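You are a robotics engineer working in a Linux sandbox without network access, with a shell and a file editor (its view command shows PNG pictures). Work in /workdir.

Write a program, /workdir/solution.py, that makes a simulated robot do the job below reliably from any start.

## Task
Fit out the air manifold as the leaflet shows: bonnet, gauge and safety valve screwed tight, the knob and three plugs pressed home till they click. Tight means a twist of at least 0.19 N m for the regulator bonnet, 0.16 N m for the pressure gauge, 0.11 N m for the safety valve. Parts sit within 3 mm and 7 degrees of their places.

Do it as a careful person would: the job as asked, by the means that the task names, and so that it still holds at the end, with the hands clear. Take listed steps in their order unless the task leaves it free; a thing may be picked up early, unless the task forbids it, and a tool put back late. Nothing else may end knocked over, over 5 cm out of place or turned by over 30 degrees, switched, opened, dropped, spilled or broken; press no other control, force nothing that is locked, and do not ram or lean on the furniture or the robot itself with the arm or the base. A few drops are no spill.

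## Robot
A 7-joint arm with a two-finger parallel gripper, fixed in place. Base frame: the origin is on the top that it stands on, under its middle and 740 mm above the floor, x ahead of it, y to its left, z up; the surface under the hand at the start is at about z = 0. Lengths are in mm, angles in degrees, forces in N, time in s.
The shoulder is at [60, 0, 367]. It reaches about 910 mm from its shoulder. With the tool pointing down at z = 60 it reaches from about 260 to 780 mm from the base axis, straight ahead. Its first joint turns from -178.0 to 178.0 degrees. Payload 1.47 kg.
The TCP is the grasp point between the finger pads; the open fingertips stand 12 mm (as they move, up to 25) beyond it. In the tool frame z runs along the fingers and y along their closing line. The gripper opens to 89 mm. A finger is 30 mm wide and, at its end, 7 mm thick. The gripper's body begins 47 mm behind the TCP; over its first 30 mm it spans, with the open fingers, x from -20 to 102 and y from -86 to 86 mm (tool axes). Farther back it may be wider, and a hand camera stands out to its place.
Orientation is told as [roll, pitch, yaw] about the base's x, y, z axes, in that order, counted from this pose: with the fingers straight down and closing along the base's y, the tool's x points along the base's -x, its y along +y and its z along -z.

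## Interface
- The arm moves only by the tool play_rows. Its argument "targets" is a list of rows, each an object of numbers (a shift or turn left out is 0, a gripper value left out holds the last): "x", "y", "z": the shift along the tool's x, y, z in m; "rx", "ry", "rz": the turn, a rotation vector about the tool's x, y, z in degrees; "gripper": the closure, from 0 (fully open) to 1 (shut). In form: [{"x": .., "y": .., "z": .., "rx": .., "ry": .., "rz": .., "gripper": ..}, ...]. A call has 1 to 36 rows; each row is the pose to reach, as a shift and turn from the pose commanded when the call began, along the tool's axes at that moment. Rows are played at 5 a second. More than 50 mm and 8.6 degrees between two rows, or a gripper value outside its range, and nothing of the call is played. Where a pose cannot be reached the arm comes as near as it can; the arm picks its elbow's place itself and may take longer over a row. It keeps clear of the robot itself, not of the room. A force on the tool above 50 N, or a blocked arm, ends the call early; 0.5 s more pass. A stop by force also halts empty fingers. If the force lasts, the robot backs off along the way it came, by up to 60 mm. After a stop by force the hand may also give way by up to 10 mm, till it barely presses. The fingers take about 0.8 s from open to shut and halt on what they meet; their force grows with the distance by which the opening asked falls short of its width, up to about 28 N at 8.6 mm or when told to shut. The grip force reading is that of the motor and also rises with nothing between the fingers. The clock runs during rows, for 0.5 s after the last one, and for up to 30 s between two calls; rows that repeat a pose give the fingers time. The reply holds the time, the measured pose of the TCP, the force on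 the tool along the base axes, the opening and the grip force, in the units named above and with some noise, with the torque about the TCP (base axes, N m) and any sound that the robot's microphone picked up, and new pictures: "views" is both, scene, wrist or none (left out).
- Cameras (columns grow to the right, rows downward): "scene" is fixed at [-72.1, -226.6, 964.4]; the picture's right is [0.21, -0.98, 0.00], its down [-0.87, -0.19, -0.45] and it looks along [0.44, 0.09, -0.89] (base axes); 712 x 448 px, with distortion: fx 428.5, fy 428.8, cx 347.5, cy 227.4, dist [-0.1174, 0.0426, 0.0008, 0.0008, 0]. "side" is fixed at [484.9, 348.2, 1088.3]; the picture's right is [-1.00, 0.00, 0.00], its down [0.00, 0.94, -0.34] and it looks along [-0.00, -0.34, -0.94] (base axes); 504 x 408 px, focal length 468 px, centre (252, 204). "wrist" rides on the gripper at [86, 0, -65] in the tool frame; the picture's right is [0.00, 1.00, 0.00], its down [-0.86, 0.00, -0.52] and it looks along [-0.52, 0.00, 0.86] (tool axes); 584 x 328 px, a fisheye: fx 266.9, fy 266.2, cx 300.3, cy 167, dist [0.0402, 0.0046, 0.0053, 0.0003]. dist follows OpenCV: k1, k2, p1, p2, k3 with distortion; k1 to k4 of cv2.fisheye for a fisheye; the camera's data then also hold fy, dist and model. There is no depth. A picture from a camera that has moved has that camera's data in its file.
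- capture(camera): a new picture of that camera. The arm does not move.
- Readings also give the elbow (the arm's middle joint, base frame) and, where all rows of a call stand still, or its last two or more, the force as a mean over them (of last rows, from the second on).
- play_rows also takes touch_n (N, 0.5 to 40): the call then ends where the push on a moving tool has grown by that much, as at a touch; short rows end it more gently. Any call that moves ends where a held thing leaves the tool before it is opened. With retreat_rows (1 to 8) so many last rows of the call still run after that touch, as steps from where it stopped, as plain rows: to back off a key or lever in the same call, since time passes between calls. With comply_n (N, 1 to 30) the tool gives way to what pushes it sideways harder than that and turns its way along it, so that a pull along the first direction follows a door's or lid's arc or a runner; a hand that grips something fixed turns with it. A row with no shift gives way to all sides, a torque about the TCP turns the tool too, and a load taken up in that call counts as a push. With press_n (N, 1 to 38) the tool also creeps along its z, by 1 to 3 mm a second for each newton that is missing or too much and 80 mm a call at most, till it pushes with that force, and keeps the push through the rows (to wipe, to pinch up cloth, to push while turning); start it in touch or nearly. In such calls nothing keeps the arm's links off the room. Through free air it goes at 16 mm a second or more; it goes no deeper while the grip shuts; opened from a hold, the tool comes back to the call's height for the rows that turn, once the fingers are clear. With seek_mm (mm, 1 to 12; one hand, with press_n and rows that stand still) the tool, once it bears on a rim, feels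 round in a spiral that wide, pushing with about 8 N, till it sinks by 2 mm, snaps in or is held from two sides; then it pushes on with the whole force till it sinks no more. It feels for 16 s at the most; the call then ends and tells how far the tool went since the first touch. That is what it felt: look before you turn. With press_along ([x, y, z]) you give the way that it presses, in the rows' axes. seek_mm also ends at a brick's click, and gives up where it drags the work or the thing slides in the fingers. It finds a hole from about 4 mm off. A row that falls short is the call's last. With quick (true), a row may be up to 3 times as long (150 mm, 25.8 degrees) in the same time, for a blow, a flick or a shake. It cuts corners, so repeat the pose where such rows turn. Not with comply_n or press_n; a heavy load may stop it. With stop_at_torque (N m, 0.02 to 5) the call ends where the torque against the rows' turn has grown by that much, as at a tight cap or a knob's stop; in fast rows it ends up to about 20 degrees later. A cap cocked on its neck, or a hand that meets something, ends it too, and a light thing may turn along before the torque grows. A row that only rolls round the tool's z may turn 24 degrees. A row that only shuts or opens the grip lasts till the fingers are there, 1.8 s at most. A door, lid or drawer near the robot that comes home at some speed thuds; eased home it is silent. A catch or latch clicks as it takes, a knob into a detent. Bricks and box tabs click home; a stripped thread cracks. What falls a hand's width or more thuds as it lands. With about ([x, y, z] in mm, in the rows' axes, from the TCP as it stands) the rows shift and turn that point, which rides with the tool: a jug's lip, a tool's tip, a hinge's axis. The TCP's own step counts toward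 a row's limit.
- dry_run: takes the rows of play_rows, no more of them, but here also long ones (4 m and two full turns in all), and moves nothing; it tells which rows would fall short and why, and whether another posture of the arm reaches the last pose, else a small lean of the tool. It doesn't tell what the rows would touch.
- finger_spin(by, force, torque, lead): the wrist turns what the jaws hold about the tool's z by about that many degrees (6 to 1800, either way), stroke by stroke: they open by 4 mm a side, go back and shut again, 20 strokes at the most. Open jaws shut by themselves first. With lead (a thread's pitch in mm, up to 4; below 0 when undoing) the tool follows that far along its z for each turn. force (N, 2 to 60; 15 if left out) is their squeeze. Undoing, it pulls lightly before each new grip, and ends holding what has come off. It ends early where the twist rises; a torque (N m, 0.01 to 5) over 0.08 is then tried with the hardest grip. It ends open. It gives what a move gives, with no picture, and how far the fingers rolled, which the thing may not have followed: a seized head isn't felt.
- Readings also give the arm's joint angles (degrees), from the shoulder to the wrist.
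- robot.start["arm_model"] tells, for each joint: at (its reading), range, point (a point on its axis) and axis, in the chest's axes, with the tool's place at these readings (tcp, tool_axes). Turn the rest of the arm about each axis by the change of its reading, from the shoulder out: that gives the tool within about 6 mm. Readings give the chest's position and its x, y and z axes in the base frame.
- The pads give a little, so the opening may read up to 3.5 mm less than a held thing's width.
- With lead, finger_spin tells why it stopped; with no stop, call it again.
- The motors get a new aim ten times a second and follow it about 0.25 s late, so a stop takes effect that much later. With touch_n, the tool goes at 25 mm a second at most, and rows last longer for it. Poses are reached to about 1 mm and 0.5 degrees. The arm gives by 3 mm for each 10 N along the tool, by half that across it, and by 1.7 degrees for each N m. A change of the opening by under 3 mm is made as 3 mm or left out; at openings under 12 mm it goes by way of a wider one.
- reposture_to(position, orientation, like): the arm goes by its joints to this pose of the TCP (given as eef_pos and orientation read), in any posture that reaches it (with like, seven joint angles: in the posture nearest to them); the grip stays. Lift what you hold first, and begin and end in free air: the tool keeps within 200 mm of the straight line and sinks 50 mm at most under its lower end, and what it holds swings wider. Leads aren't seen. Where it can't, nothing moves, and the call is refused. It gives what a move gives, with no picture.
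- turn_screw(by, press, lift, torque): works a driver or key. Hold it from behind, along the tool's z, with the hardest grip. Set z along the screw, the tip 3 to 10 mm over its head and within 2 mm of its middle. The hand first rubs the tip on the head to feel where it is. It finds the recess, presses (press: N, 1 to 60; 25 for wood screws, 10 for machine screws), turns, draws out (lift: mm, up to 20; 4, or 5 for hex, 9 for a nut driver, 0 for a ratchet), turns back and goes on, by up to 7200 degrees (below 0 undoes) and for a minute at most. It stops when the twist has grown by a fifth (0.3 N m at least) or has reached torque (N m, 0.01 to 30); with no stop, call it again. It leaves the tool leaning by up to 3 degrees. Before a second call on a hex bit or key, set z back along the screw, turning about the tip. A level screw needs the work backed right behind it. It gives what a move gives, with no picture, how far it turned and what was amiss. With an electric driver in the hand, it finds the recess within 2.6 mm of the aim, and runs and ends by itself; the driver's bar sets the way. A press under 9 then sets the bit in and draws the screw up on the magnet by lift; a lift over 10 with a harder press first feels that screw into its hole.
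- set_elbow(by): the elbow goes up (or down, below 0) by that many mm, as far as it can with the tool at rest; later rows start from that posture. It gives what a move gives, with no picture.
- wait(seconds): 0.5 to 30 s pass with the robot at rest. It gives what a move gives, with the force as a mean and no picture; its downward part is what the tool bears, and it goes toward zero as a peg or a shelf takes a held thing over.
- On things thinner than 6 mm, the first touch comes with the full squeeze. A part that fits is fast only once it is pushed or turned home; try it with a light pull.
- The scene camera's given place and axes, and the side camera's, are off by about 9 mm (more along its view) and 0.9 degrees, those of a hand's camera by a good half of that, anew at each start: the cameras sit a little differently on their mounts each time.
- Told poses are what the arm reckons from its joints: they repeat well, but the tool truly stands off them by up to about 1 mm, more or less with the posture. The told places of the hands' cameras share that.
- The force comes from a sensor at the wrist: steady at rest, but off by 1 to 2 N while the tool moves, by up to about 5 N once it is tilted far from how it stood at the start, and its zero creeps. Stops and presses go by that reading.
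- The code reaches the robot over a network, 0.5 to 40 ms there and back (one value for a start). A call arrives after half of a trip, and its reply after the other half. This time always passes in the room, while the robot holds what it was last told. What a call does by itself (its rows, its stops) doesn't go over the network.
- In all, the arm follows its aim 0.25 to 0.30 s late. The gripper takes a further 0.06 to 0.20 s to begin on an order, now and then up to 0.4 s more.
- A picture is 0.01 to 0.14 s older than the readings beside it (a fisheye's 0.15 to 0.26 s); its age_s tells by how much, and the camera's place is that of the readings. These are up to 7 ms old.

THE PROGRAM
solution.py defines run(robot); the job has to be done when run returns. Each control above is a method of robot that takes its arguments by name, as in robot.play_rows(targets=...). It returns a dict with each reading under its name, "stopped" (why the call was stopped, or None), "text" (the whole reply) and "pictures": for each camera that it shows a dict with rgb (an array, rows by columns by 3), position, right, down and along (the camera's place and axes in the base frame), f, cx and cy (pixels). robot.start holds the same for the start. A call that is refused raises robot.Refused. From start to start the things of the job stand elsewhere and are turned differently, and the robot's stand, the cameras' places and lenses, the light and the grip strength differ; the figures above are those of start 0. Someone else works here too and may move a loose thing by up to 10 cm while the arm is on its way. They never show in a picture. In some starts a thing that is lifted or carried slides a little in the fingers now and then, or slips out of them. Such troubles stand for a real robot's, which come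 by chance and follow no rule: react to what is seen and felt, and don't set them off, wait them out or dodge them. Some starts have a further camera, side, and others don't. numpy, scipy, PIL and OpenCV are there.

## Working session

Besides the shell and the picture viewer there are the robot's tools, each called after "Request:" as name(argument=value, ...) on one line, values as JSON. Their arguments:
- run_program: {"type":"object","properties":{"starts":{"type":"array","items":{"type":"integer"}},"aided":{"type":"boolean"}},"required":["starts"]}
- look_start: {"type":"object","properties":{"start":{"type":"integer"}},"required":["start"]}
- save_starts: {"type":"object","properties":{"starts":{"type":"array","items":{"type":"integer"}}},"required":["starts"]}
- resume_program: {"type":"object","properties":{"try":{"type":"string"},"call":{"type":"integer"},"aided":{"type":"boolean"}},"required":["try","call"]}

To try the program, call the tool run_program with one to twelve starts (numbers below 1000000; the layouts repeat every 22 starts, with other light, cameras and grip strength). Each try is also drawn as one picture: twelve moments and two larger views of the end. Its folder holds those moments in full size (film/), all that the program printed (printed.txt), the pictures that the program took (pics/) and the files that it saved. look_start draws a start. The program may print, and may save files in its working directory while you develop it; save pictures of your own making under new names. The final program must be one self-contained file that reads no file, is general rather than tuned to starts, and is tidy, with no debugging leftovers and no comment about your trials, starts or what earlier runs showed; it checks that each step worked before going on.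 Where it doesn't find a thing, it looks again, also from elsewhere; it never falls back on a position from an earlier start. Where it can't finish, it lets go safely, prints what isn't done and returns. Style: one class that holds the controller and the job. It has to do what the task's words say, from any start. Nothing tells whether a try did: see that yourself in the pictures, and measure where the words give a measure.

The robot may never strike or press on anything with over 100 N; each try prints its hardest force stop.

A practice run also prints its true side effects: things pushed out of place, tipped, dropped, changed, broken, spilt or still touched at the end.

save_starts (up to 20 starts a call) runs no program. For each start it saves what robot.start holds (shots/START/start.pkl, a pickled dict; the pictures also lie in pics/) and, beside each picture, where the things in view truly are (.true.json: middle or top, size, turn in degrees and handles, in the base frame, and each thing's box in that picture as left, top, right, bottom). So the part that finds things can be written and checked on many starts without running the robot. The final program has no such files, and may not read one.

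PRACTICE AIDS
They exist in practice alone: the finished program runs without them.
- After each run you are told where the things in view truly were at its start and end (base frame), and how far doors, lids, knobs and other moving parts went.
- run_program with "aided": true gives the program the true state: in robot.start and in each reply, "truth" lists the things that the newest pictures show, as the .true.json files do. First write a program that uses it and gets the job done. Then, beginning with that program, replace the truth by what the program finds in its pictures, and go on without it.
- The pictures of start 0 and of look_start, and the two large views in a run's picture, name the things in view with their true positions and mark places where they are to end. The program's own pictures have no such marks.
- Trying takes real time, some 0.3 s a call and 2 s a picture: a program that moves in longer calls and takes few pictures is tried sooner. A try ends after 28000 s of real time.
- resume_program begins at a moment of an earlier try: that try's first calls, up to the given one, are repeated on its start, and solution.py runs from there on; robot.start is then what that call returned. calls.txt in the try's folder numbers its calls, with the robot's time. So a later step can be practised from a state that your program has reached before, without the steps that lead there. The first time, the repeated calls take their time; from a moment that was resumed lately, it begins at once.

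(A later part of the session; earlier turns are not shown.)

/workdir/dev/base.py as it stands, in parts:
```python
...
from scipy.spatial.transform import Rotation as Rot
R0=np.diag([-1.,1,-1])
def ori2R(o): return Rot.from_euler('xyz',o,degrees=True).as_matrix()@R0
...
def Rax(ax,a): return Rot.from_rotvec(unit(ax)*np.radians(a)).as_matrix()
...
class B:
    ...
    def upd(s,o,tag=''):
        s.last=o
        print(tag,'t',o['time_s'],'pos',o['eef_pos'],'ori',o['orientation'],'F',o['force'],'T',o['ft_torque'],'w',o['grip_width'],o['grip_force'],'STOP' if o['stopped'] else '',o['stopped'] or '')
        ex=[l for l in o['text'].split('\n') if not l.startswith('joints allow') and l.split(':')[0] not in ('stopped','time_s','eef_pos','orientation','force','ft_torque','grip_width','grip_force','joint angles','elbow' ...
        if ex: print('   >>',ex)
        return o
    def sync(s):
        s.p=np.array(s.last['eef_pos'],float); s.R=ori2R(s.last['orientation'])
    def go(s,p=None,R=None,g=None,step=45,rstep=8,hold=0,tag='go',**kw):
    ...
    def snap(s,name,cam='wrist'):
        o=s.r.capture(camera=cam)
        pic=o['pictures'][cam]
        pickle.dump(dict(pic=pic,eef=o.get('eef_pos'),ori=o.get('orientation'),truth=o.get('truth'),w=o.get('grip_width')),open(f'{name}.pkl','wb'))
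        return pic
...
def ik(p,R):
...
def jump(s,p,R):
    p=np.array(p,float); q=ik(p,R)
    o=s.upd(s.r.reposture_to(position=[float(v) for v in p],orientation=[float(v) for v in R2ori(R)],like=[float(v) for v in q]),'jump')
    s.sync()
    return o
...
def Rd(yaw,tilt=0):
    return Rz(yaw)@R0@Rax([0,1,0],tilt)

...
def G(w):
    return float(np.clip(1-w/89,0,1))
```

Request:
run_program(starts=[0], aided=true)

```text
start 0: the program ran to its end; ended at 119 s after 93 calls; force stops 0; side effects: none; picture: runs/006_start0/film.png
truly, at the start (base frame, mm): valve poppet middle [406.0, -177.0, 18.0], turned -11.0 degrees; nylon piston middle [567.0, 6.0, 13.0], turned -9.0 degrees; coil spring middle [568.0, 90.0, 14.0], turned -77.0 degrees; spring seat middle [720.0, -205.0, 9.0], turned -56.0 degrees; regulator bonnet middle [842.0, -142.0, 21.0], turned -124.0 degrees; regulator knob middle [431.0, -48.0, 10.0], turned -147.0 degrees; pressure gauge middle [644.0, -153.0, 21.0], turned -179.0 degrees; safety valve middle [306.0, -55.0, 11.0], turned 162.0 degrees; blanking plug middle [194.0, -32.0, 9.0], turned -152.0 degrees; blanking plug middle [64.0, -251.0, 9.0], turned 57.0 degrees; blanking plug middle [227.0, -300.0, 9.0], turned -51.0 degrees; drilled block middle [550.0, -230.0, 9.0], turned 180.0 degrees; plug block middle [270.0, -230.0, 12.0], turned 180.0 degrees; leaflet middle [368.0, -449.0, 133.0], turned 176.0 degrees
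truly, at the end (base frame, mm): nylon piston middle [525.0, -110.0, 59.0], turned -21.0 degrees; coil spring middle [525.0, -110.0, 76.0], turned -76.0 degrees; spring seat middle [525.0, -110.0, 90.0], turned -56.0 degrees; regulator bonnet middle [842.0, -142.0, 21.0], turned -124.0 degrees; regulator knob middle [431.0, -48.0, 10.0], turned -147.0 degrees; pressure gauge middle [644.0, -153.0, 21.0], turned -179.0 degrees; safety valve middle [306.0, -55.0, 11.0], turned 162.0 degrees; blanking plug middle [194.0, -32.0, 9.0], turned -152.0 degrees; blanking plug middle [64.0, -251.0, 9.0], turned 57.0 degrees; blanking plug middle [227.0, -300.0, 9.0], turned -51.0 degrees; drilled block middle [550.0, -230.0, 9.0], turned 180.0 degrees; plug block middle [270.0, -230.0, 12.0], turned 180.0 degrees; leaflet middle [368.0, -449.0, 133.0], turned 176.0 degrees
.3, -180.0] F [-0.2, 0.0, 0.4] T [-0.02, -0.04, 0.0] w 34.0 0.1  
[('coil spring', [525.0, -110.0, 76.0], 0, [62.0, 90.0]), ('spring seat', [720.0, -205.0, 9.0], 0, [0.0, 18.0])]
go t 94.8 pos [524.9, -109.2, 170.0] ori [0.2, 0.2, -180.0] F [0.1, 0.0, 0.2] T [-0.01, -0.02, -0.01] w 34.0 0.1  
   >> ['mean force: [0.02, 0.0, 0.17]']
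go t 97.7 pos [720.8, -205.1, 168.8] ori [-0.5, 0.1, -89.8] F [0.1, 0.0, -0.1] T [-0.02, 0.0, -0.01] w 43.9 0.0  
go t 99.7 pos [721.4, -206.1, 51.9] ori [-0.3, 0.0, -90.0] F [0.2, -0.1, 0.2] T [-0.01, 0.03, 0.0] w 43.9 0.0  
go t 101.5 pos [719.5, -203.9, 33.8] ori [-0.3, 0.0, -90.0] F [0.1, 0.0, 0.3] T [-0.01, 0.01, 0.0] w 43.9 0.0  
c1 t 102.9 pos [719.4, -203.9, 33.7] ori [-0.4, 0.0, -90.0] F [0.0, 0.0, 0.3] T [-0.01, 0.0, 0.0] w 23.7 18.6  
   >> ['mean force: [0.04, -0.06, 0.26]']
go t 104.1 pos [719.4, -203.9, 33.7] ori [-0.4, 0.0, -90.0] F [0.1, -0.1, 0.2] T [0.0, 0.0, 0.0] w 37.5 0.1  
   >> ['mean force: [0.07, -0.08, 0.24]']
go t 107.0 pos [720.1, -204.9, 34.9] ori [0.0, 0.2, -179.9] F [0.3, 0.2, 0.2] T [-0.04, 0.03, -0.01] w 37.5 0.0  
grip seat t 108.8 pos [720.1, -204.9, 35.2] ori [0.0, 0.2, -180.0] F [0.1, -0.1, 0.3] T [0.02, 0.0, -0.02] w 23.7 24.1  
   >> ['mean force: [0.1, -0.05, 0.31]']
go t 110.8 pos [719.7, -205.5, 168.7] ori [0.0, 0.2, -180.0] F [0.0, -0.1, -0.1] T [0.01, -0.02, 0.0] w 23.7 24.6  
go t 113.2 pos [524.8, -109.9, 170.4] ori [0.0, 0.2, -180.0] F [0.1, 0.0, -0.2] T [-0.01, 0.0, 0.0] w 23.7 24.5  
go t 114.1 pos [525.1, -110.0, 132.8] ori [0.0, 0.2, -180.0] F [0.1, -0.2, -0.2] T [0.02, -0.01, 0.0] w 23.7 25.2  
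go t 115.1 pos [525.7, -110.0, 131.4] ori [0.0, 0.2, -180.0] F [0.2, 0.0, -0.3] T [-0.01, 0.01, 0.0] w 23.7 24.3  
touch seat t 117.1 pos [526.1, -110.0, 116.2] ori [0.0, 0.2, -180.0] F [0.1, -0.1, 0.4] T [0.02, 0.01, 0.01] w 23.7 24.9 STOP stopped in row 7: the force on the tool changed by as much as was asked; the commanded pose now lies on the row's line, as far along as the tool got
   >> ["stopped in row 7: the force on the tool changed by as much as was asked; the commanded pose now lies on the row's line, as far along as the tool got"]
   FOOT 81.31997837764447
go t 118.3 pos [526.1, -110.0, 116.1] ori [0.0, 0.2, -180.0] F [0.2, -0.1, 0.2] T [0.0, 0.02, 0.01] w 37.5 0.1  
   >> ['mean force: [0.08, -0.05, 0.31]']
go t 119.3 pos [524.6, -109.7, 170.6] ori [0.0, 0.3, -180.0] F [0.0, 0.0, 0.1] T [-0.01, 0.0, 0.0] w 37.5 0.1  
[('spring seat', [525.0, -110.0, 90.0], 0, [81.0, 99.0])]
```

```bash
cd /workdir; grep -vE "^go .*[0-9]  $|mean force" runs/006*/printed.txt | cut -c1-230
```

```text
jump t 3.7 pos [400.0, -100.3, 249.7] ori [0.0, 0.0, 180.0] F [-0.1, 0.0, 0.0] T [-0.01, -0.01, 0.0] w 88.8 0.0  
g0.2 t 4.9 pos [399.9, -100.3, 249.6] ori [0.0, 0.0, 180.0] F [-0.1, 0.0, 0.1] T [-0.02, -0.02, 0.0] w 70.8 0.1  
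g0.4 t 6.1 pos [399.9, -100.3, 250.5] ori [0.0, 0.0, 180.0] F [0.1, -0.1, 0.0] T [0.0, 0.01, -0.01] w 52.9 0.0  
g0.6 t 7.3 pos [399.9, -100.3, 250.4] ori [0.0, 0.0, 180.0] F [0.1, -0.1, 0.1] T [0.0, 0.02, -0.01] w 36.1 0.1  
g0.7 t 8.5 pos [399.9, -100.3, 250.3] ori [0.0, 0.0, 180.0] F [0.1, -0.1, 0.0] T [0.0, 0.02, -0.01] w 26.9 0.0  
g0.8 t 9.4 pos [399.9, -100.3, 250.3] ori [0.0, 0.0, 180.0] F [0.1, -0.2, -0.1] T [0.01, 0.01, -0.01] w 17.9 0.1  
g0.9 t 10.6 pos [399.8, -100.3, 250.2] ori [0.0, 0.0, 180.0] F [0.1, -0.1, 0.0] T [0.0, 0.02, -0.01] w 8.1 0.1  
g1 t 11.8 pos [399.8, -100.2, 250.1] ori [0.0, -0.1, 180.0] F [0.2, 0.0, 0.1] T [0.0, 0.01, -0.01] w 0.0 22.5  
g0.5 t 13.2 pos [399.8, -100.3, 250.0] ori [0.0, -0.1, 180.0] F [0.2, 0.0, 0.0] T [-0.01, 0.02, -0.01] w 44.9 0.1  
table t 18.6 pos [480.9, -19.8, 24.6] ori [0.0, -0.1, 179.9] F [0.0, 0.0, 0.4] T [-0.02, 0.01, -0.01] w 0.0 22.4 STOP stopped in row 2: the force on the tool changed by as much as was asked; the commanded pose now lies on the row'
   >> ["stopped in row 2: the force on the tool changed by as much as was asked; the commanded pose now lies on the row's line, as far along as the tool got"]
top t 23.4 pos [490.0, -110.0, 58.4] ori [0.0, -0.1, 180.0] F [0.0, 0.0, 0.5] T [0.0, 0.01, -0.01] w 0.0 22.2 STOP stopped in row 2: the force on the tool changed by as much as was asked; the commanded pose now lies on the row's l
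   >> ["stopped in row 2: the force on the tool changed by as much as was asked; the commanded pose now lies on the row's line, as far along as the tool got"]
fit t 27.9 pos [350.7, -110.0, 86.5] ori [0.0, -0.1, 179.9] F [0.2, 0.0, 0.9] T [-0.02, -0.01, -0.02] w 0.0 22.7 STOP stopped in row 1: the force on the tool changed by as much as was asked; the commanded pose now lies on the row'
   >> ["stopped in row 1: the force on the tool changed by as much as was asked; the commanded pose now lies on the row's line, as far along as the tool got"]
c1 t 35.5 pos [406.4, -177.9, 50.9] ori [0.0, 0.1, 179.9] F [0.2, 0.0, 0.3] T [-0.01, 0.02, 0.0] w 11.5 17.8  
grip poppet t 40.9 pos [405.5, -177.2, 51.2] ori [-0.1, 0.1, -90.1] F [0.1, 0.0, 0.2] T [-0.01, -0.02, 0.0] w 12.0 24.6  
touch poppet t 50.1 pos [525.6, -110.2, 72.9] ori [-0.2, -0.2, -179.6] F [0.3, 1.3, 1.2] T [0.05, -0.04, -0.01] w 11.5 24.3 STOP stopped in row 12: the force on the tool changed by as much as was asked; the commanded pose now lies
   >> ["stopped in row 12: the force on the tool changed by as much as was asked; the commanded pose now lies on the row's line, as far along as the tool got"]
   FOOT 22.023802252887187
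[('valve poppet', [525.0, -110.0, 40.0], 0, [22.0, 58.0])]
c1 t 58.6 pos [566.7, 6.1, 27.6] ori [0.2, -0.3, -135.2] F [0.1, -0.1, 0.2] T [0.0, 0.01, -0.01] w 27.6 18.4  
grip piston t 63.1 pos [566.9, 6.4, 29.3] ori [0.1, 0.0, 179.8] F [0.0, -0.2, 0.2] T [-0.01, -0.02, -0.02] w 27.6 27.2  
touch piston t 69.4 pos [525.5, -110.8, 85.5] ori [-0.1, 0.0, -179.9] F [0.0, 0.1, 0.4] T [-0.01, 0.02, -0.01] w 27.6 27.5 STOP stopped in row 5: the force on the tool changed by as much as was asked; the commanded pose now lies o
   >> ["stopped in row 5: the force on the tool changed by as much as was asked; the commanded pose now lies on the row's line, as far along as the tool got"]
   FOOT 56.764560476432514
[('nylon piston', [525.0, -110.0, 59.0], 0, [46.0, 72.0])]
c1 t 79.0 pos [567.6, 89.3, 39.4] ori [0.0, 0.0, -90.0] F [0.0, -0.1, 0.4] T [0.01, 0.01, 0.0] w 20.0 19.1  
grip spring t 84.6 pos [568.4, 90.3, 39.0] ori [-0.2, 0.1, -180.0] F [0.0, 0.0, 0.0] T [-0.01, -0.01, -0.01] w 19.6 22.1  
touch spring t 91.8 pos [526.0, -110.0, 100.9] ori [0.2, 0.2, -180.0] F [0.2, -0.2, 0.4] T [-0.01, 0.0, -0.01] w 19.6 22.1 STOP stopped in row 8: the force on the tool changed by as much as was asked; the commanded pose now lies o
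   >> ["stopped in row 8: the force on the tool changed by as much as was asked; the commanded pose now lies on the row's line, as far along as the tool got"]
   FOOT 61.948466333443655
[('coil spring', [525.0, -110.0, 76.0], 0, [62.0, 90.0]), ('spring seat', [720.0, -205.0, 9.0], 0, [0.0, 18.0])]
c1 t 102.9 pos [719.4, -203.9, 33.7] ori [-0.4, 0.0, -90.0] F [0.0, 0.0, 0.3] T [-0.01, 0.0, 0.0] w 23.7 18.6  
grip seat t 108.8 pos [720.1, -204.9, 35.2] ori [0.0, 0.2, -180.0] F [0.1, -0.1, 0.3] T [0.02, 0.0, -0.02] w 23.7 24.1  
touch seat t 117.1 pos [526.1, -110.0, 116.2] ori [0.0, 0.2, -180.0] F [0.1, -0.1, 0.4] T [0.02, 0.01, 0.01] w 23.7 24.9 STOP stopped in row 7: the force on the tool changed by as much as was asked; the commanded pose now lies on 
   >> ["stopped in row 7: the force on the tool changed by as much as was asked; the commanded pose now lies on the row's line, as far along as the tool got"]
   FOOT 81.31997837764447
[('spring seat', [525.0, -110.0, 90.0], 0, [81.0, 99.0])]
```

```bash
cd /workdir; python3 - <<'E'
s=open('dev/base.py').read()
s=s.replace("print(tag,'t',o['time_s'],","print(tag,'wall %.1f'%(time.time()-T0),'t',o['time_s'],").replace("R0=np.diag","T0=time.time()\nR0=np.diag",1)
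s=s.replace("'STOP' if o['stopped'] else '',o['stopped'] or '')","'STOP' if o['stopped'] else '')")
s+='''
def show(b,name):
    b.snap(name.replace(' ','')+'_%d'%b.n); b.n+=1
    print('   TRUTH',[ (t['name'],t['centre'],t['tilt'],t['yaw'],t['foot_top_z']) for t in b.last['truth'] if name in t['name']])
'''
s=s.replace("        pic=o['pictures'][cam]\n","        pic=o['pictures'][cam]; s.last['truth']=o.get('truth')\n")
open('dev/base.py','w').write(s)
E
cat > dev/e5.py <<'E'
def run(robot):
    b=B(robot)
    xy=[644,-153]; z=48
    b.go([*xy,170],Rd(270),g=G(70)); b.go([*xy,z+15]);b.go([*xy,z],step=10)
    b.go(g=G(41),tag='c1'); b.go(g=G(58)); b.go([*xy,z],Rd(180),step=10); b.go(g=G(35),tag='grip')
    P=[455.3,-110.1]
    b.go([*xy,190]); show(b,'gauge'); b.go([*P,190],Rd(135)); b.go([*P,z+40],hold=1); b.go([*P,z+37],hold=1)
    b.go([*P,z+10],touch_n=3,step=3,tag='touch'); print('   FOOT',b.p[2]-z); show(b,'gauge')
    for i in range(2):
        b.go(R=b.R@Rax([0,0,1],40),rstep=10,press_n=4,tag='turn'); print('   FOOT',b.p[2]-z)
    show(b,'gauge')
    b.go(g=G(54)); show(b,'gauge'); b.go(R=Rd(135),rstep=20)
    for i in range(4):
        o=b.upd(robot.finger_spin(by=360,force=15,torque=.22,lead=1.3),'spin'); b.sync(); show(b,'gauge')
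E
cat dev/base.py dev/e5.py > solution.py; tail -2 runs/006*/calls.txt
```

```text
92 119.3 s play_rows
93 119.3 s capture
```

Request:
resume_program(try="006_start0", call=93, aided=true)

```text
start 0: the program ran to its end; ended at 261 s after 28 calls; force stops 0; side effects: none; picture: runs/007_start0/film.png
truly, at the start (base frame, mm): valve poppet middle [406.0, -177.0, 18.0], turned -11.0 degrees; nylon piston middle [567.0, 6.0, 13.0], turned -9.0 degrees; coil spring middle [568.0, 90.0, 14.0], turned -77.0 degrees; spring seat middle [720.0, -205.0, 9.0], turned -56.0 degrees; regulator bonnet middle [842.0, -142.0, 21.0], turned -124.0 degrees; regulator knob middle [431.0, -48.0, 10.0], turned -147.0 degrees; pressure gauge middle [644.0, -153.0, 21.0], turned -179.0 degrees; safety valve middle [306.0, -55.0, 11.0], turned 162.0 degrees; blanking plug middle [194.0, -32.0, 9.0], turned -152.0 degrees; blanking plug middle [64.0, -251.0, 9.0], turned 57.0 degrees; blanking plug middle [227.0, -300.0, 9.0], turned -51.0 degrees; drilled block middle [550.0, -230.0, 9.0], turned 180.0 degrees; plug block middle [270.0, -230.0, 12.0], turned 180.0 degrees; leaflet middle [368.0, -449.0, 133.0], turned 176.0 degrees
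truly, at the end (base frame, mm): nylon piston middle [525.0, -110.0, 59.0], turned -21.0 degrees; coil spring middle [525.0, -110.0, 76.0], turned -76.0 degrees; spring seat middle [525.0, -110.0, 90.0], turned -56.0 degrees; regulator bonnet middle [842.0, -142.0, 21.0], turned -124.0 degrees; regulator knob middle [431.0, -48.0, 10.0], turned -147.0 degrees; pressure gauge middle [455.0, -110.0, 45.0], turned 147.0 degrees; safety valve middle [306.0, -55.0, 11.0], turned 162.0 degrees; blanking plug middle [194.0, -32.0, 9.0], turned -152.0 degrees; blanking plug middle [64.0, -251.0, 9.0], turned 57.0 degrees; blanking plug middle [227.0, -300.0, 9.0], turned -51.0 degrees; drilled block middle [550.0, -230.0, 9.0], turned 180.0 degrees; plug block middle [270.0, -230.0, 12.0], turned 180.0 degrees; leaflet middle [368.0, -449.0, 133.0], turned 176.0 degrees
27.5 
go wall 136.4 t 136.4 pos [455.6, -109.6, 87.8] ori [0.0, 0.1, 135.0] F [0.1, 0.0, -0.5] T [-0.02, 0.0, -0.01] w 43.9 27.7 
go wall 137.4 t 137.4 pos [454.8, -111.0, 85.7] ori [0.1, 0.1, 135.0] F [0.2, 0.1, -0.4] T [-0.02, 0.01, 0.0] w 43.9 27.5 
touch wall 139.0 t 138.9 pos [455.5, -110.2, 78.2] ori [0.1, 0.1, 135.0] F [-0.2, 0.0, 0.5] T [0.02, 0.04, 0.01] w 43.9 27.8 STOP
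   >> ["stopped in row 5: the force on the tool changed by as much as was asked; the commanded pose now lies on the row's line, as far along as the tool got"]
   FOOT 30.200000000000003
   TRUTH [('pressure gauge', [455.0, -110.0, 50.0], 0, 136.0, [30.0, 71.0])]
turn wall 142.1 t 140.3 pos [455.1, -110.4, 78.1] ori [0.1, 0.1, 94.9] F [-1.3, -0.2, 3.5] T [-0.03, -0.04, 0.05] w 43.9 27.8 
   FOOT 30.099999999999994
turn wall 144.1 t 141.7 pos [454.7, -110.4, 78.0] ori [0.1, 0.1, 54.9] F [-2.5, -0.2, 1.9] T [-0.04, -0.04, 0.04] w 43.9 26.7 
   FOOT 30.0
   TRUTH [('pressure gauge', [455.0, -110.0, 50.0], 0, 56.0, [29.0, 70.0])]
go wall 146.2 t 142.7 pos [455.7, -110.4, 77.8] ori [0.1, 0.1, 54.9] F [0.0, 0.1, 0.3] T [-0.05, -0.01, 0.02] w 53.6 0.0 
   >> ['mean force: [-0.45, 0.0, 0.63]']
   TRUTH [('pressure gauge', [455.0, -110.0, 50.0], 0, 56.0, [29.0, 70.0])]
go wall 148.5 t 144.3 pos [455.0, -110.4, 77.5] ori [0.1, 0.0, 135.5] F [0.0, -0.4, 0.2] T [0.02, -0.02, 0.0] w 53.6 0.1 
spin wall 172.1 t 173.4 pos [455.0, -109.6, 76.5] ori [0.3, 0.4, 134.8] F [0.1, 0.1, 0.2] T [-0.03, 0.0, 0.0] w 63.9 0.0 
   >> ['mean force: [0.15, 0.04, 0.14]', 'fingers rolled: 360.0', 'strokes: 4']
   TRUTH [('pressure gauge', [455.0, -110.0, 48.0], 0, 56.0, [28.0, 69.0])]
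spin wall 201.0 t 202.6 pos [454.7, -109.3, 75.6] ori [0.5, 0.9, 134.7] F [0.1, 0.1, 0.3] T [-0.03, 0.0, 0.01] w 64.4 0.0 
   >> ['mean force: [0.07, 0.07, 0.36]', 'fingers rolled: 360.0', 'strokes: 4']
   TRUTH [('pressure gauge', [455.0, -110.0, 47.0], 0, 55.0, [27.0, 68.0])]
spin wall 232.1 t 232.6 pos [455.1, -109.4, 74.5] ori [1.6, 1.3, 133.6] F [0.0, 0.1, 0.2] T [-0.02, -0.02, 0.01] w 64.4 0.2 
   >> ['mean force: [-0.01, 0.15, 0.17]', 'fingers rolled: 360.0', 'strokes: 4']
   TRUTH [('pressure gauge', [455.0, -110.0, 46.0], 0, 54.0, [25.0, 66.0])]
spin wall 261.3 t 261.0 pos [455.0, -109.1, 73.4] ori [0.4, 2.1, 97.7] F [0.1, 0.1, 0.2] T [-0.03, -0.02, 0.0] w 64.4 0.2 STOP
   >> ['mean force: [0.17, 0.22, 0.24]', 'fingers rolled: 247.0', 'strokes: 4']
   TRUTH [('pressure gauge', [455.0, -110.0, 45.0], 0, 147.0, [24.0, 65.0])]
```

```bash
cd /workdir; grep -vE "mean force" runs/007*/printed.txt | cut -c1-330
```

```text
go wall 123.7 t 122.3 pos [644.9, -153.1, 169.6] ori [-0.2, -0.1, -89.9] F [0.2, 0.1, 0.2] T [-0.03, 0.0, 0.0] w 69.7 0.1 
go wall 124.5 t 123.6 pos [643.3, -153.3, 62.1] ori [-0.3, 0.1, -90.0] F [0.2, -0.1, 0.0] T [0.0, 0.02, 0.0] w 69.7 0.2 
go wall 125.1 t 124.6 pos [644.5, -152.7, 48.0] ori [-0.2, 0.1, -90.0] F [0.0, -0.2, 0.3] T [0.02, 0.0, -0.01] w 69.7 0.1 
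c1 wall 126.3 t 125.8 pos [644.7, -152.9, 48.3] ori [-0.2, 0.1, -90.0] F [0.0, -0.1, 0.4] T [0.0, -0.01, 0.0] w 43.9 18.3 
go wall 127.8 t 127.0 pos [644.0, -153.1, 48.1] ori [-0.2, 0.1, -90.0] F [0.1, 0.0, 0.3] T [-0.01, 0.0, 0.0] w 58.0 0.0 
go wall 129.2 t 130.0 pos [644.4, -151.8, 48.5] ori [-0.2, 0.1, -179.9] F [0.1, 0.1, 0.1] T [-0.03, 0.01, 0.01] w 58.0 0.1 
grip wall 130.3 t 131.7 pos [644.4, -153.1, 48.8] ori [-0.2, 0.1, -179.8] F [0.1, 0.0, 0.3] T [-0.02, 0.01, 0.01] w 43.9 27.6 
go wall 131.5 t 133.2 pos [644.2, -152.2, 190.1] ori [0.0, 0.0, -179.9] F [0.2, 0.0, -0.2] T [-0.02, 0.0, 0.0] w 43.9 27.5 
   TRUTH [('pressure gauge', [644.0, -152.0, 162.0], 0, -179.0, [141.0, 182.0])]
go wall 135.0 t 135.0 pos [454.8, -109.5, 189.4] ori [0.0, 0.1, 134.9] F [0.2, 0.3, -0.4] T [-0.06, 0.04, 0.01] w 43.9 27.5 
go wall 136.4 t 136.4 pos [455.6, -109.6, 87.8] ori [0.0, 0.1, 135.0] F [0.1, 0.0, -0.5] T [-0.02, 0.0, -0.01] w 43.9 27.7 
go wall 137.4 t 137.4 pos [454.8, -111.0, 85.7] ori [0.1, 0.1, 135.0] F [0.2, 0.1, -0.4] T [-0.02, 0.01, 0.0] w 43.9 27.5 
touch wall 139.0 t 138.9 pos [455.5, -110.2, 78.2] ori [0.1, 0.1, 135.0] F [-0.2, 0.0, 0.5] T [0.02, 0.04, 0.01] w 43.9 27.8 STOP
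   >> ["stopped in row 5: the force on the tool changed by as much as was asked; the commanded pose now lies on the row's line, as far along as the tool got"]
   FOOT 30.200000000000003
   TRUTH [('pressure gauge', [455.0, -110.0, 50.0], 0, 136.0, [30.0, 71.0])]
turn wall 142.1 t 140.3 pos [455.1, -110.4, 78.1] ori [0.1, 0.1, 94.9] F [-1.3, -0.2, 3.5] T [-0.03, -0.04, 0.05] w 43.9 27.8 
   FOOT 30.099999999999994
turn wall 144.1 t 141.7 pos [454.7, -110.4, 78.0] ori [0.1, 0.1, 54.9] F [-2.5, -0.2, 1.9] T [-0.04, -0.04, 0.04] w 43.9 26.7 
   FOOT 30.0
   TRUTH [('pressure gauge', [455.0, -110.0, 50.0], 0, 56.0, [29.0, 70.0])]
go wall 146.2 t 142.7 pos [455.7, -110.4, 77.8] ori [0.1, 0.1, 54.9] F [0.0, 0.1, 0.3] T [-0.05, -0.01, 0.02] w 53.6 0.0 
   TRUTH [('pressure gauge', [455.0, -110.0, 50.0], 0, 56.0, [29.0, 70.0])]
go wall 148.5 t 144.3 pos [455.0, -110.4, 77.5] ori [0.1, 0.0, 135.5] F [0.0, -0.4, 0.2] T [0.02, -0.02, 0.0] w 53.6 0.1 
spin wall 172.1 t 173.4 pos [455.0, -109.6, 76.5] ori [0.3, 0.4, 134.8] F [0.1, 0.1, 0.2] T [-0.03, 0.0, 0.0] w 63.9 0.0 
   TRUTH [('pressure gauge', [455.0, -110.0, 48.0], 0, 56.0, [28.0, 69.0])]
spin wall 201.0 t 202.6 pos [454.7, -109.3, 75.6] ori [0.5, 0.9, 134.7] F [0.1, 0.1, 0.3] T [-0.03, 0.0, 0.01] w 64.4 0.0 
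   TRUTH [('pressure gauge', [455.0, -110.0, 47.0], 0, 55.0, [27.0, 68.0])]
spin wall 232.1 t 232.6 pos [455.1, -109.4, 74.5] ori [1.6, 1.3, 133.6] F [0.0, 0.1, 0.2] T [-0.02, -0.02, 0.01] w 64.4 0.2 
   TRUTH [('pressure gauge', [455.0, -110.0, 46.0], 0, 54.0, [25.0, 66.0])]
spin wall 261.3 t 261.0 pos [455.0, -109.1, 73.4] ori [0.4, 2.1, 97.7] F [0.1, 0.1, 0.2] T [-0.03, -0.02, 0.0] w 64.4 0.2 STOP
   TRUTH [('pressure gauge', [455.0, -110.0, 45.0], 0, 147.0, [24.0, 65.0])]
```

```bash
cd /workdir; python3 - <<'E'
s=open('dev/base.py').read()
s=s.replace("'STOP' if o['stopped'] else '')","('STOP '+o['stopped'][:150]) if o['stopped'] else '')").replace("'wall %.1f'%(time.time()-T0),","")
s=s.replace("not l.startswith('joints allow')","not l.startswith(('joints allow','stopped in'))")
s+='''
def ax(y): return np.array([np.cos(np.radians(y)),np.sin(np.radians(y)),0])
Z=np.array([0,0,1.])
def truth(b,name,near):
    b.snap('t_0'); return min([t for t in b.last['truth'] if name in t['name']],key=lambda t:np.linalg.norm(np.array(t['centre'][:2])-near[:2]))
'''
open('dev/base.py','w').write(s)
E
cat > dev/e6.py <<'E'
def run(robot):
    b=B(robot)
    S=np.array([420.,30,0])
    def stage(c,yaw,w,wo,yaw2):
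        b.go([b.p[0],b.p[1],160]); b.go([*c,160],Rd(yaw),g=G(wo)); b.go([*c,40],hold=1); b.go([*c,26.8],step=8); b.go(g=1,tag='grip')
        b.go([*c,140]); b.go([*S[:2],140],Rd(yaw2)); b.go([*S[:2],34]); b.go([*S[:2],22],touch_n=2,step=4,tag='set'); b.go(g=G(w+16)); b.go([*S[:2],120])
    def tilted(c,down,elev,L,sA,w,P,ztop,name):
        yaw=np.degrees(np.arctan2(down[1],down[0]))+180
        R=Rd(yaw,45); a=down*np.cos(np.radians(elev))+Z*np.sin(np.radians(elev))
        A=c-down*(sA-L/2); A[2]=1.2; p=A-25*R[:,2]+15*R[:,0]
        b.jump(p+[0,0,120],R); b.go(p+[0,0,15],g=G(w+16),hold=1); b.go(p,R,step=6); b.go(g=1,tag='grip'); 
        tipT=b.R.T@(c+a*L/2-b.p); th=45+elev
        b.go(b.p+[0,0,140]); show(b,name)
        R2=Rd(270,-th); q=np.array([*P,ztop])-R2@tipT
        b.jump(q+[0,0,90],R2); show(b,name); b.go(q+[0,0,8],R2,hold=1); b.go(q+[0,0,3],R2,hold=1); show(b,name)
        b.go(q-[0,0,14],R2,touch_n=3,step=2,tag='touch'); print('   TIP',b.p+b.R@tipT); show(b,name)
        b.go(g=G(w+14)); show(b,name); b.go(b.p+[0,0,90]); show(b,name)
    stage([302,-53.7],162,23,32,90)
    t=truth(b,'valve',S); print(t)
    tilted(np.array(t['centre']),-ax(t['yaw']),t['tilt']-90,52,30,23,[395.3,-110.1],34,'safety')
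    b.jump([300,-250,200],Rd(129))
    stage(np.array([227,-300])-ax(-51)[:2]*8,129,18,32,90)
    t=truth(b,'plug',S); print(t)
    tilted(np.array(t['centre']),ax(t['yaw']),0,39,32,18,[310.3,-110.2],62,'blanking')
    b.jump([310,-110,200],Rd(180)); b.go([310.3,-110.2,130],Rd(180),g=1,hold=1)
    b.go([310.3,-110.2,100],touch_n=3,step=4,tag='top')
    for i in range(14):
        o=b.go(b.p-[0,0,1],hold=2,tag='push')
        if o['force'][2]>32: break
    b.go(b.p+[0,0,40]); show(b,'blanking')
E
cat dev/base.py dev/e6.py > solution.py
```

```text
(no output)
```

Request:
resume_program(try="006_start0", call=93, aided=true)

```text
start 0: the program crashed; ended at 135 s after 12 calls; force stops 2, the hardest at 72 N; side effects: none; picture: runs/008_start0/film.png
truly, at the start (base frame, mm): valve poppet middle [406.0, -177.0, 18.0], turned -11.0 degrees; nylon piston middle [567.0, 6.0, 13.0], turned -9.0 degrees; coil spring middle [568.0, 90.0, 14.0], turned -77.0 degrees; spring seat middle [720.0, -205.0, 9.0], turned -56.0 degrees; regulator bonnet middle [842.0, -142.0, 21.0], turned -124.0 degrees; regulator knob middle [431.0, -48.0, 10.0], turned -147.0 degrees; pressure gauge middle [644.0, -153.0, 21.0], turned -179.0 degrees; safety valve middle [306.0, -55.0, 11.0], turned 162.0 degrees; blanking plug middle [194.0, -32.0, 9.0], turned -152.0 degrees; blanking plug middle [64.0, -251.0, 9.0], turned 57.0 degrees; blanking plug middle [227.0, -300.0, 9.0], turned -51.0 degrees; drilled block middle [550.0, -230.0, 9.0], turned 180.0 degrees; plug block middle [270.0, -230.0, 12.0], turned 180.0 degrees; leaflet middle [368.0, -449.0, 133.0], turned 176.0 degrees
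truly, at the end (base frame, mm): nylon piston middle [525.0, -110.0, 59.0], turned -21.0 degrees; coil spring middle [525.0, -110.0, 76.0], turned -76.0 degrees; spring seat middle [525.0, -110.0, 90.0], turned -56.0 degrees; regulator bonnet middle [842.0, -142.0, 21.0], turned -124.0 degrees; regulator knob middle [431.0, -48.0, 10.0], turned -147.0 degrees; pressure gauge middle [644.0, -153.0, 21.0], turned -179.0 degrees; safety valve middle [306.0, -55.0, 11.0], turned 162.0 degrees; blanking plug middle [194.0, -32.0, 9.0], turned -152.0 degrees; blanking plug middle [64.0, -251.0, 9.0], turned 57.0 degrees; blanking plug middle [227.0, -300.0, 9.0], turned -51.0 degrees; drilled block middle [550.0, -230.0, 9.0], turned 180.0 degrees; plug block middle [270.0, -230.0, 12.0], turned 180.0 degrees
o far: 2, the hardest at 72 N']
grip t 125.8 pos [302.3, -52.4, 49.1] ori [1.2, -0.2, 161.8] F [0.2, -0.1, 0.4] T [-0.01, 0.01, -0.01] w 0.0 22.3 
   >> ['mean force: [0.15, 0.26, 0.34]', 'stops so far: 2, the hardest at 72 N']
go t 127.0 pos [302.1, -53.6, 140.7] ori [1.2, 0.0, 161.9] F [0.2, 0.3, 0.4] T [-0.06, 0.02, 0.0] w 0.0 21.8 
   >> ['stops so far: 2, the hardest at 72 N']
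go t 129.4 pos [420.6, 29.9, 139.3] ori [0.3, -0.1, 89.6] F [0.4, 0.1, 0.3] T [-0.03, 0.04, 0.0] w 0.0 22.5 
   >> ['stops so far: 2, the hardest at 72 N']
go t 130.6 pos [419.7, 30.5, 34.1] ori [0.3, -0.1, 89.8] F [0.0, 0.1, 0.6] T [-0.05, -0.02, 0.0] w 0.0 22.5 
   >> ['stops so far: 2, the hardest at 72 N']
set t 132.2 pos [420.4, 29.6, 24.3] ori [0.2, -0.1, 89.7] F [-0.1, -0.1, 1.0] T [-0.02, 0.03, 0.0] w 0.0 22.4 STOP stopped in row 4: the force on the tool changed by as much as was asked; the commanded pose now lies on the row's line, as far along as the tool got
   >> ['stops so far: 2, the hardest at 72 N']
go t 133.4 pos [420.4, 29.6, 24.3] ori [0.2, -0.1, 89.7] F [0.3, -0.2, 0.3] T [0.01, 0.03, 0.0] w 38.9 0.0 
   >> ['mean force: [-0.19, -0.09, 1.14]', 'stops so far: 2, the hardest at 72 N']
go t 134.6 pos [418.9, 29.7, 120.3] ori [0.1, -0.1, 89.8] F [-0.5, 0.1, 0.4] T [-0.03, -0.08, 0.01] w 38.9 0.1 
   >> ['stops so far: 2, the hardest at 72 N']
{'name': 'safety valve', 'centre': [306.0, -55.0, 11.0], 'size': [23.0, 23.0, 52.0], 'yaw': 162.0, 'tilt': 94, 'foot_top_z': [-2.0, 25.0]}
Traceback (most recent call last):
  File "solution.py", line 122, in run
    tilted(np.array(t['centre']),-ax(t['yaw']),t['tilt']-90,52,30,23,[395.3,-110.1],34,'safety')
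    ~~~~~~^^^^^^^^^^^^^^^^^^^^^^^^^^^^^^^^^^^^^^^^^^^^^^^^^^^^^^^^^^^^^^^^^^^^^^^^^^^^^^^^^^^^^^
  File "solution.py", line 113, in tilted
    b.jump(p+[0,0,120],R); b.go(p+[0,0,15],g=G(w+16),hold=1); b.go(p,R,step=6); b.go(g=1,tag='grip');
    ~~~~~~^^^^^^^^^^^^^^^
  File "solution.py", line 84, in jump
    o=s.upd(s.r.reposture_to(position=[float(v) for v in p],orientation=[float(v) for v in R2ori(R)],like=[float(v) for v in q]),'jump')
                                                                                                                             ^
TypeError: 'NoneType' object is not iterable
```

```bash
cd /workdir; grep -vE "^go .*[0-9] $|>> \['mean force: [^']*'\]$" runs/008*/printed.txt | cut -c1-260
```

```text
go t 123.5 pos [302.0, -53.5, 50.3] ori [0.1, -0.7, 162.2] F [0.1, 0.0, 0.1] T [-0.02, 0.0, 0.01] w 31.5 0.1 STOP stopped in row 4: the force on the tool passed its limit at 57 N (the readings are from after the stop); the commanded pose is now the measured on
   >> ['stops so far: 1, the hardest at 57 N']
go t 124.7 pos [301.4, -56.9, 49.0] ori [2.0, -0.3, 160.6] F [0.4, -3.5, 0.0] T [0.32, 0.07, -0.03] w 33.6 1.3 STOP stopped in row 3: the force on the tool passed its limit at 72 N (the readings are from after the stop); the commanded pose is now the measured 
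   >> ['stops so far: 2, the hardest at 72 N']
grip t 125.8 pos [302.3, -52.4, 49.1] ori [1.2, -0.2, 161.8] F [0.2, -0.1, 0.4] T [-0.01, 0.01, -0.01] w 0.0 22.3 
   >> ['mean force: [0.15, 0.26, 0.34]', 'stops so far: 2, the hardest at 72 N']
   >> ['stops so far: 2, the hardest at 72 N']
   >> ['stops so far: 2, the hardest at 72 N']
   >> ['stops so far: 2, the hardest at 72 N']
set t 132.2 pos [420.4, 29.6, 24.3] ori [0.2, -0.1, 89.7] F [-0.1, -0.1, 1.0] T [-0.02, 0.03, 0.0] w 0.0 22.4 STOP stopped in row 4: the force on the tool changed by as much as was asked; the commanded pose now lies on the row's line, as far along as the tool 
   >> ['stops so far: 2, the hardest at 72 N']
   >> ['mean force: [-0.19, -0.09, 1.14]', 'stops so far: 2, the hardest at 72 N']
   >> ['stops so far: 2, the hardest at 72 N']
{'name': 'safety valve', 'centre': [306.0, -55.0, 11.0], 'size': [23.0, 23.0, 52.0], 'yaw': 162.0, 'tilt': 94, 'foot_top_z': [-2.0, 25.0]}
Traceback (most recent call last):
  File "solution.py", line 122, in run
    tilted(np.array(t['centre']),-ax(t['yaw']),t['tilt']-90,52,30,23,[395.3,-110.1],34,'safety')
    ~~~~~~^^^^^^^^^^^^^^^^^^^^^^^^^^^^^^^^^^^^^^^^^^^^^^^^^^^^^^^^^^^^^^^^^^^^^^^^^^^^^^^^^^^^^^
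  File "solution.py", line 113, in tilted
    b.jump(p+[0,0,120],R); b.go(p+[0,0,15],g=G(w+16),hold=1); b.go(p,R,step=6); b.go(g=1,tag='grip');
    ~~~~~~^^^^^^^^^^^^^^^
  File "solution.py", line 84, in jump
    o=s.upd(s.r.reposture_to(position=[float(v) for v in p],orientation=[float(v) for v in R2ori(R)],like=[float(v) for v in q]),'jump')
                                                                                                                             ^
TypeError: 'NoneType' object is not iterable
```

```bash
cd /workdir; cat > dev/e7.py <<'E'
def run(robot):
    b=B(robot)
    def probe(p,d,R,L,tag):
        b.go([b.p[0],b.p[1],max(b.p[2],p[2])]); b.go(p,R,hold=1); b.go(np.array(p)+np.array(d)*L,R,touch_n=3,step=6,tag=tag); b.go(p,R)
    b.go([490,-45,170],Rd(180),g=1); b.go([490,-45,70])
    for h in (3,12,22,32):
        probe([490,-55,34-h+24.5],[0,-1,0],Rd(180),28,f'side h{h}')
    b.go([490,-55,120]); b.go([350,-70,125])
    for h in (3,15,26):
        probe([350.3,-70,62-h+24.5],[0,-1,0],Rd(180),28,f'fit h{h}')
    b.go([350,-160,135]);
    for h in (36,46,58):
        probe([350.3,-170,62-h+24.5],[0,1,0],Rd(180),35,f'fit- h{h}')
    b.go([350,-170,200]); b.go([400,50,300])
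    a=np.array([-0.0005,-0.341,-0.9401]); C=np.array([484.9,348.2,1088.3]); c=C+a*360
    zt=np.array([1.,0,0]); y=np.cross(zt,a)
    k=0
    for R,g in ((np.array([np.cross(y,zt),y,zt]).T,0),(None,G(30)),(np.array([y,np.cross(zt,y),zt]).T,G(30))):
        if R is not None:
            if k==0: b.jump(c+zt*70,R)
            else: b.go(c+zt*70,R,rstep=8)
        b.go(g=g,hold=2); b.snap(f'hand_{k}','side'); k+=1; print(b.p,b.R)
E
cat dev/base.py dev/e7.py > solution.py; python3 - <<'E'
exec(open('/workdir/dev/base.py').read())
a=np.array([-0.0005,-0.341,-0.9401]); C=np.array([484.9,348.2,1088.3]); c=C+a*360
zt=np.array([1.,0,0]); y=np.cross(zt,a)
for R in (np.array([np.cross(y,zt),y,zt]).T,np.array([y,np.cross(zt,y),zt]).T): print(ik(c+zt*70,R),R)
E
```

```text
[ 3.09943378e+01 -2.00369664e+01  7.78006438e-02  1.08621392e+02
 -8.76358477e+01  3.10934439e+01 -1.12667305e+02] [[ 0.      0.      1.    ]
 [-0.341   0.9401  0.    ]
 [-0.9401 -0.341   0.    ]]
[ 31.26300629 -20.03617467  -0.11773541 108.62251698 -87.7193238
  31.17151457 -22.65301643] [[ 0.     -0.      1.    ]
 [ 0.9401  0.341   0.    ]
 [-0.341   0.9401  0.    ]]
```

Request:
resume_program(try="006_start0", call=93)

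```text
start 0: the program ran to its end; ended at 179 s after 55 calls; force stops 7, the hardest at 76 N; side effects: none; picture: runs/009_start0/film.png
truly, at the start (base frame, mm): valve poppet middle [406.0, -177.0, 18.0], turned -11.0 degrees; nylon piston middle [567.0, 6.0, 13.0], turned -9.0 degrees; coil spring middle [568.0, 90.0, 14.0], turned -77.0 degrees; spring seat middle [720.0, -205.0, 9.0], turned -56.0 degrees; regulator bonnet middle [842.0, -142.0, 21.0], turned -124.0 degrees; regulator knob middle [431.0, -48.0, 10.0], turned -147.0 degrees; pressure gauge middle [644.0, -153.0, 21.0], turned -179.0 degrees; safety valve middle [306.0, -55.0, 11.0], turned 162.0 degrees; blanking plug middle [194.0, -32.0, 9.0], turned -152.0 degrees; blanking plug middle [64.0, -251.0, 9.0], turned 57.0 degrees; blanking plug middle [227.0, -300.0, 9.0], turned -51.0 degrees; drilled block middle [550.0, -230.0, 9.0], turned 180.0 degrees; plug block middle [270.0, -230.0, 12.0], turned 180.0 degrees; leaflet middle [368.0, -449.0, 133.0], turned 176.0 degrees
truly, at the end (base frame, mm): nylon piston middle [525.0, -109.0, 59.0], turned -20.0 degrees; coil spring middle [526.0, -109.0, 76.0], turned -71.0 degrees; spring seat middle [526.0, -110.0, 90.0], turned -47.0 degrees; regulator bonnet middle [842.0, -142.0, 21.0], turned -124.0 degrees; regulator knob middle [431.0, -48.0, 10.0], turned -147.0 degrees; pressure gauge middle [644.0, -153.0, 21.0], turned -179.0 degrees; safety valve middle [306.0, -55.0, 11.0], turned 162.0 degrees; blanking plug middle [194.0, -32.0, 9.0], turned -152.0 degrees; blanking plug middle [64.0, -251.0, 9.0], turned 57.0 degrees; blanking plug middle [227.0, -300.0, 9.0], turned -51.0 degrees
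eadings are from after the stop); the commanded pose is now the measured one
   >> ['stops so far: 6, the hardest at 76 N']
fit- h58 t 164.0 pos [347.8, -85.1, 66.7] ori [-1.4, -1.0, -173.7] F [0.4, 3.3, -0.5] T [0.01, 0.0, 0.02] w 0.0 0.1 STOP stopped in row 2: the force on the tool changed by as much as was asked; the commanded pose now lies on the row's line, as far along as the tool got
   >> ['stops so far: 6, the hardest at 76 N']
go t 164.9 pos [347.5, -85.0, 65.5] ori [-1.2, -1.1, -173.4] F [-0.3, 3.9, 1.1] T [-0.02, -0.02, 0.0] w 0.0 0.1 STOP stopped in row 2: the force on the tool passed its limit at 50 N (the readings are from after the stop); the commanded pose is now the measured one
   >> ['stops so far: 7, the hardest at 76 N']
go t 166.3 pos [350.3, -170.9, 199.9] ori [-1.3, -1.0, -173.2] F [0.4, 0.1, 0.0] T [-0.04, 0.04, 0.01] w 0.0 0.0 
   >> ['stops so far: 7, the hardest at 76 N']
go t 168.1 pos [400.2, 50.8, 299.7] ori [-1.1, -1.2, -173.2] F [0.1, -0.1, 0.3] T [-0.01, 0.0, 0.01] w 0.0 0.0 
   >> ['stops so far: 7, the hardest at 76 N']
jump t 171.0 pos [555.0, 226.2, 750.3] ori [-90.6, -70.1, 90.7] F [2.9, -2.2, 3.2] T [0.02, 0.51, 0.4] w 0.0 0.1 
   >> ['stops so far: 7, the hardest at 76 N']
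go t 172.9 pos [555.2, 225.8, 750.1] ori [-90.7, -70.1, 90.7] F [2.9, -2.3, 3.1] T [0.02, 0.5, 0.41] w 88.8 0.0 
   >> ['mean force: [2.85, -2.27, 3.15]', 'stops so far: 7, the hardest at 76 N']
[555.2 225.8 750.1] [[ 4.15841725e-03  7.29445559e-04  9.99991088e-01]
 [-3.40354148e-01  9.40297039e-01  7.29445559e-04]
 [-9.40288127e-01 -3.40354148e-01  4.15841725e-03]]
go t 175.0 pos [555.2, 225.8, 750.0] ori [-90.7, -70.1, 90.7] F [2.9, -2.3, 3.1] T [0.02, 0.5, 0.4] w 29.9 0.1 
   >> ['mean force: [2.88, -2.27, 3.16]', 'stops so far: 7, the hardest at 76 N']
[555.2 225.8 750. ] [[ 4.15841725e-03  7.29445559e-04  9.99991088e-01]
 [-3.40354148e-01  9.40297039e-01  7.29445559e-04]
 [-9.40288127e-01 -3.40354148e-01  4.15841725e-03]]
go t 178.0 pos [554.8, 224.7, 750.2] ori [89.9, -19.9, -90.0] F [3.0, -2.3, 3.3] T [0.01, 0.53, 0.4] w 29.9 0.1 
   >> ['stops so far: 7, the hardest at 76 N']
go t 179.2 pos [554.7, 224.7, 750.3] ori [89.9, -20.1, -90.0] F [3.0, -2.3, 3.4] T [0.01, 0.54, 0.4] w 29.9 0.0 
   >> ['mean force: [2.97, -2.28, 3.32]', 'stops so far: 7, the hardest at 76 N']
[554.7 224.7 750.3] [[-1.11022302e-16  1.74532837e-03  9.99998477e-01]
 [ 9.39094252e-01  3.43659171e-01 -5.99799013e-04]
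 [-3.43659695e-01  9.39092822e-01 -1.63902784e-03]]
```

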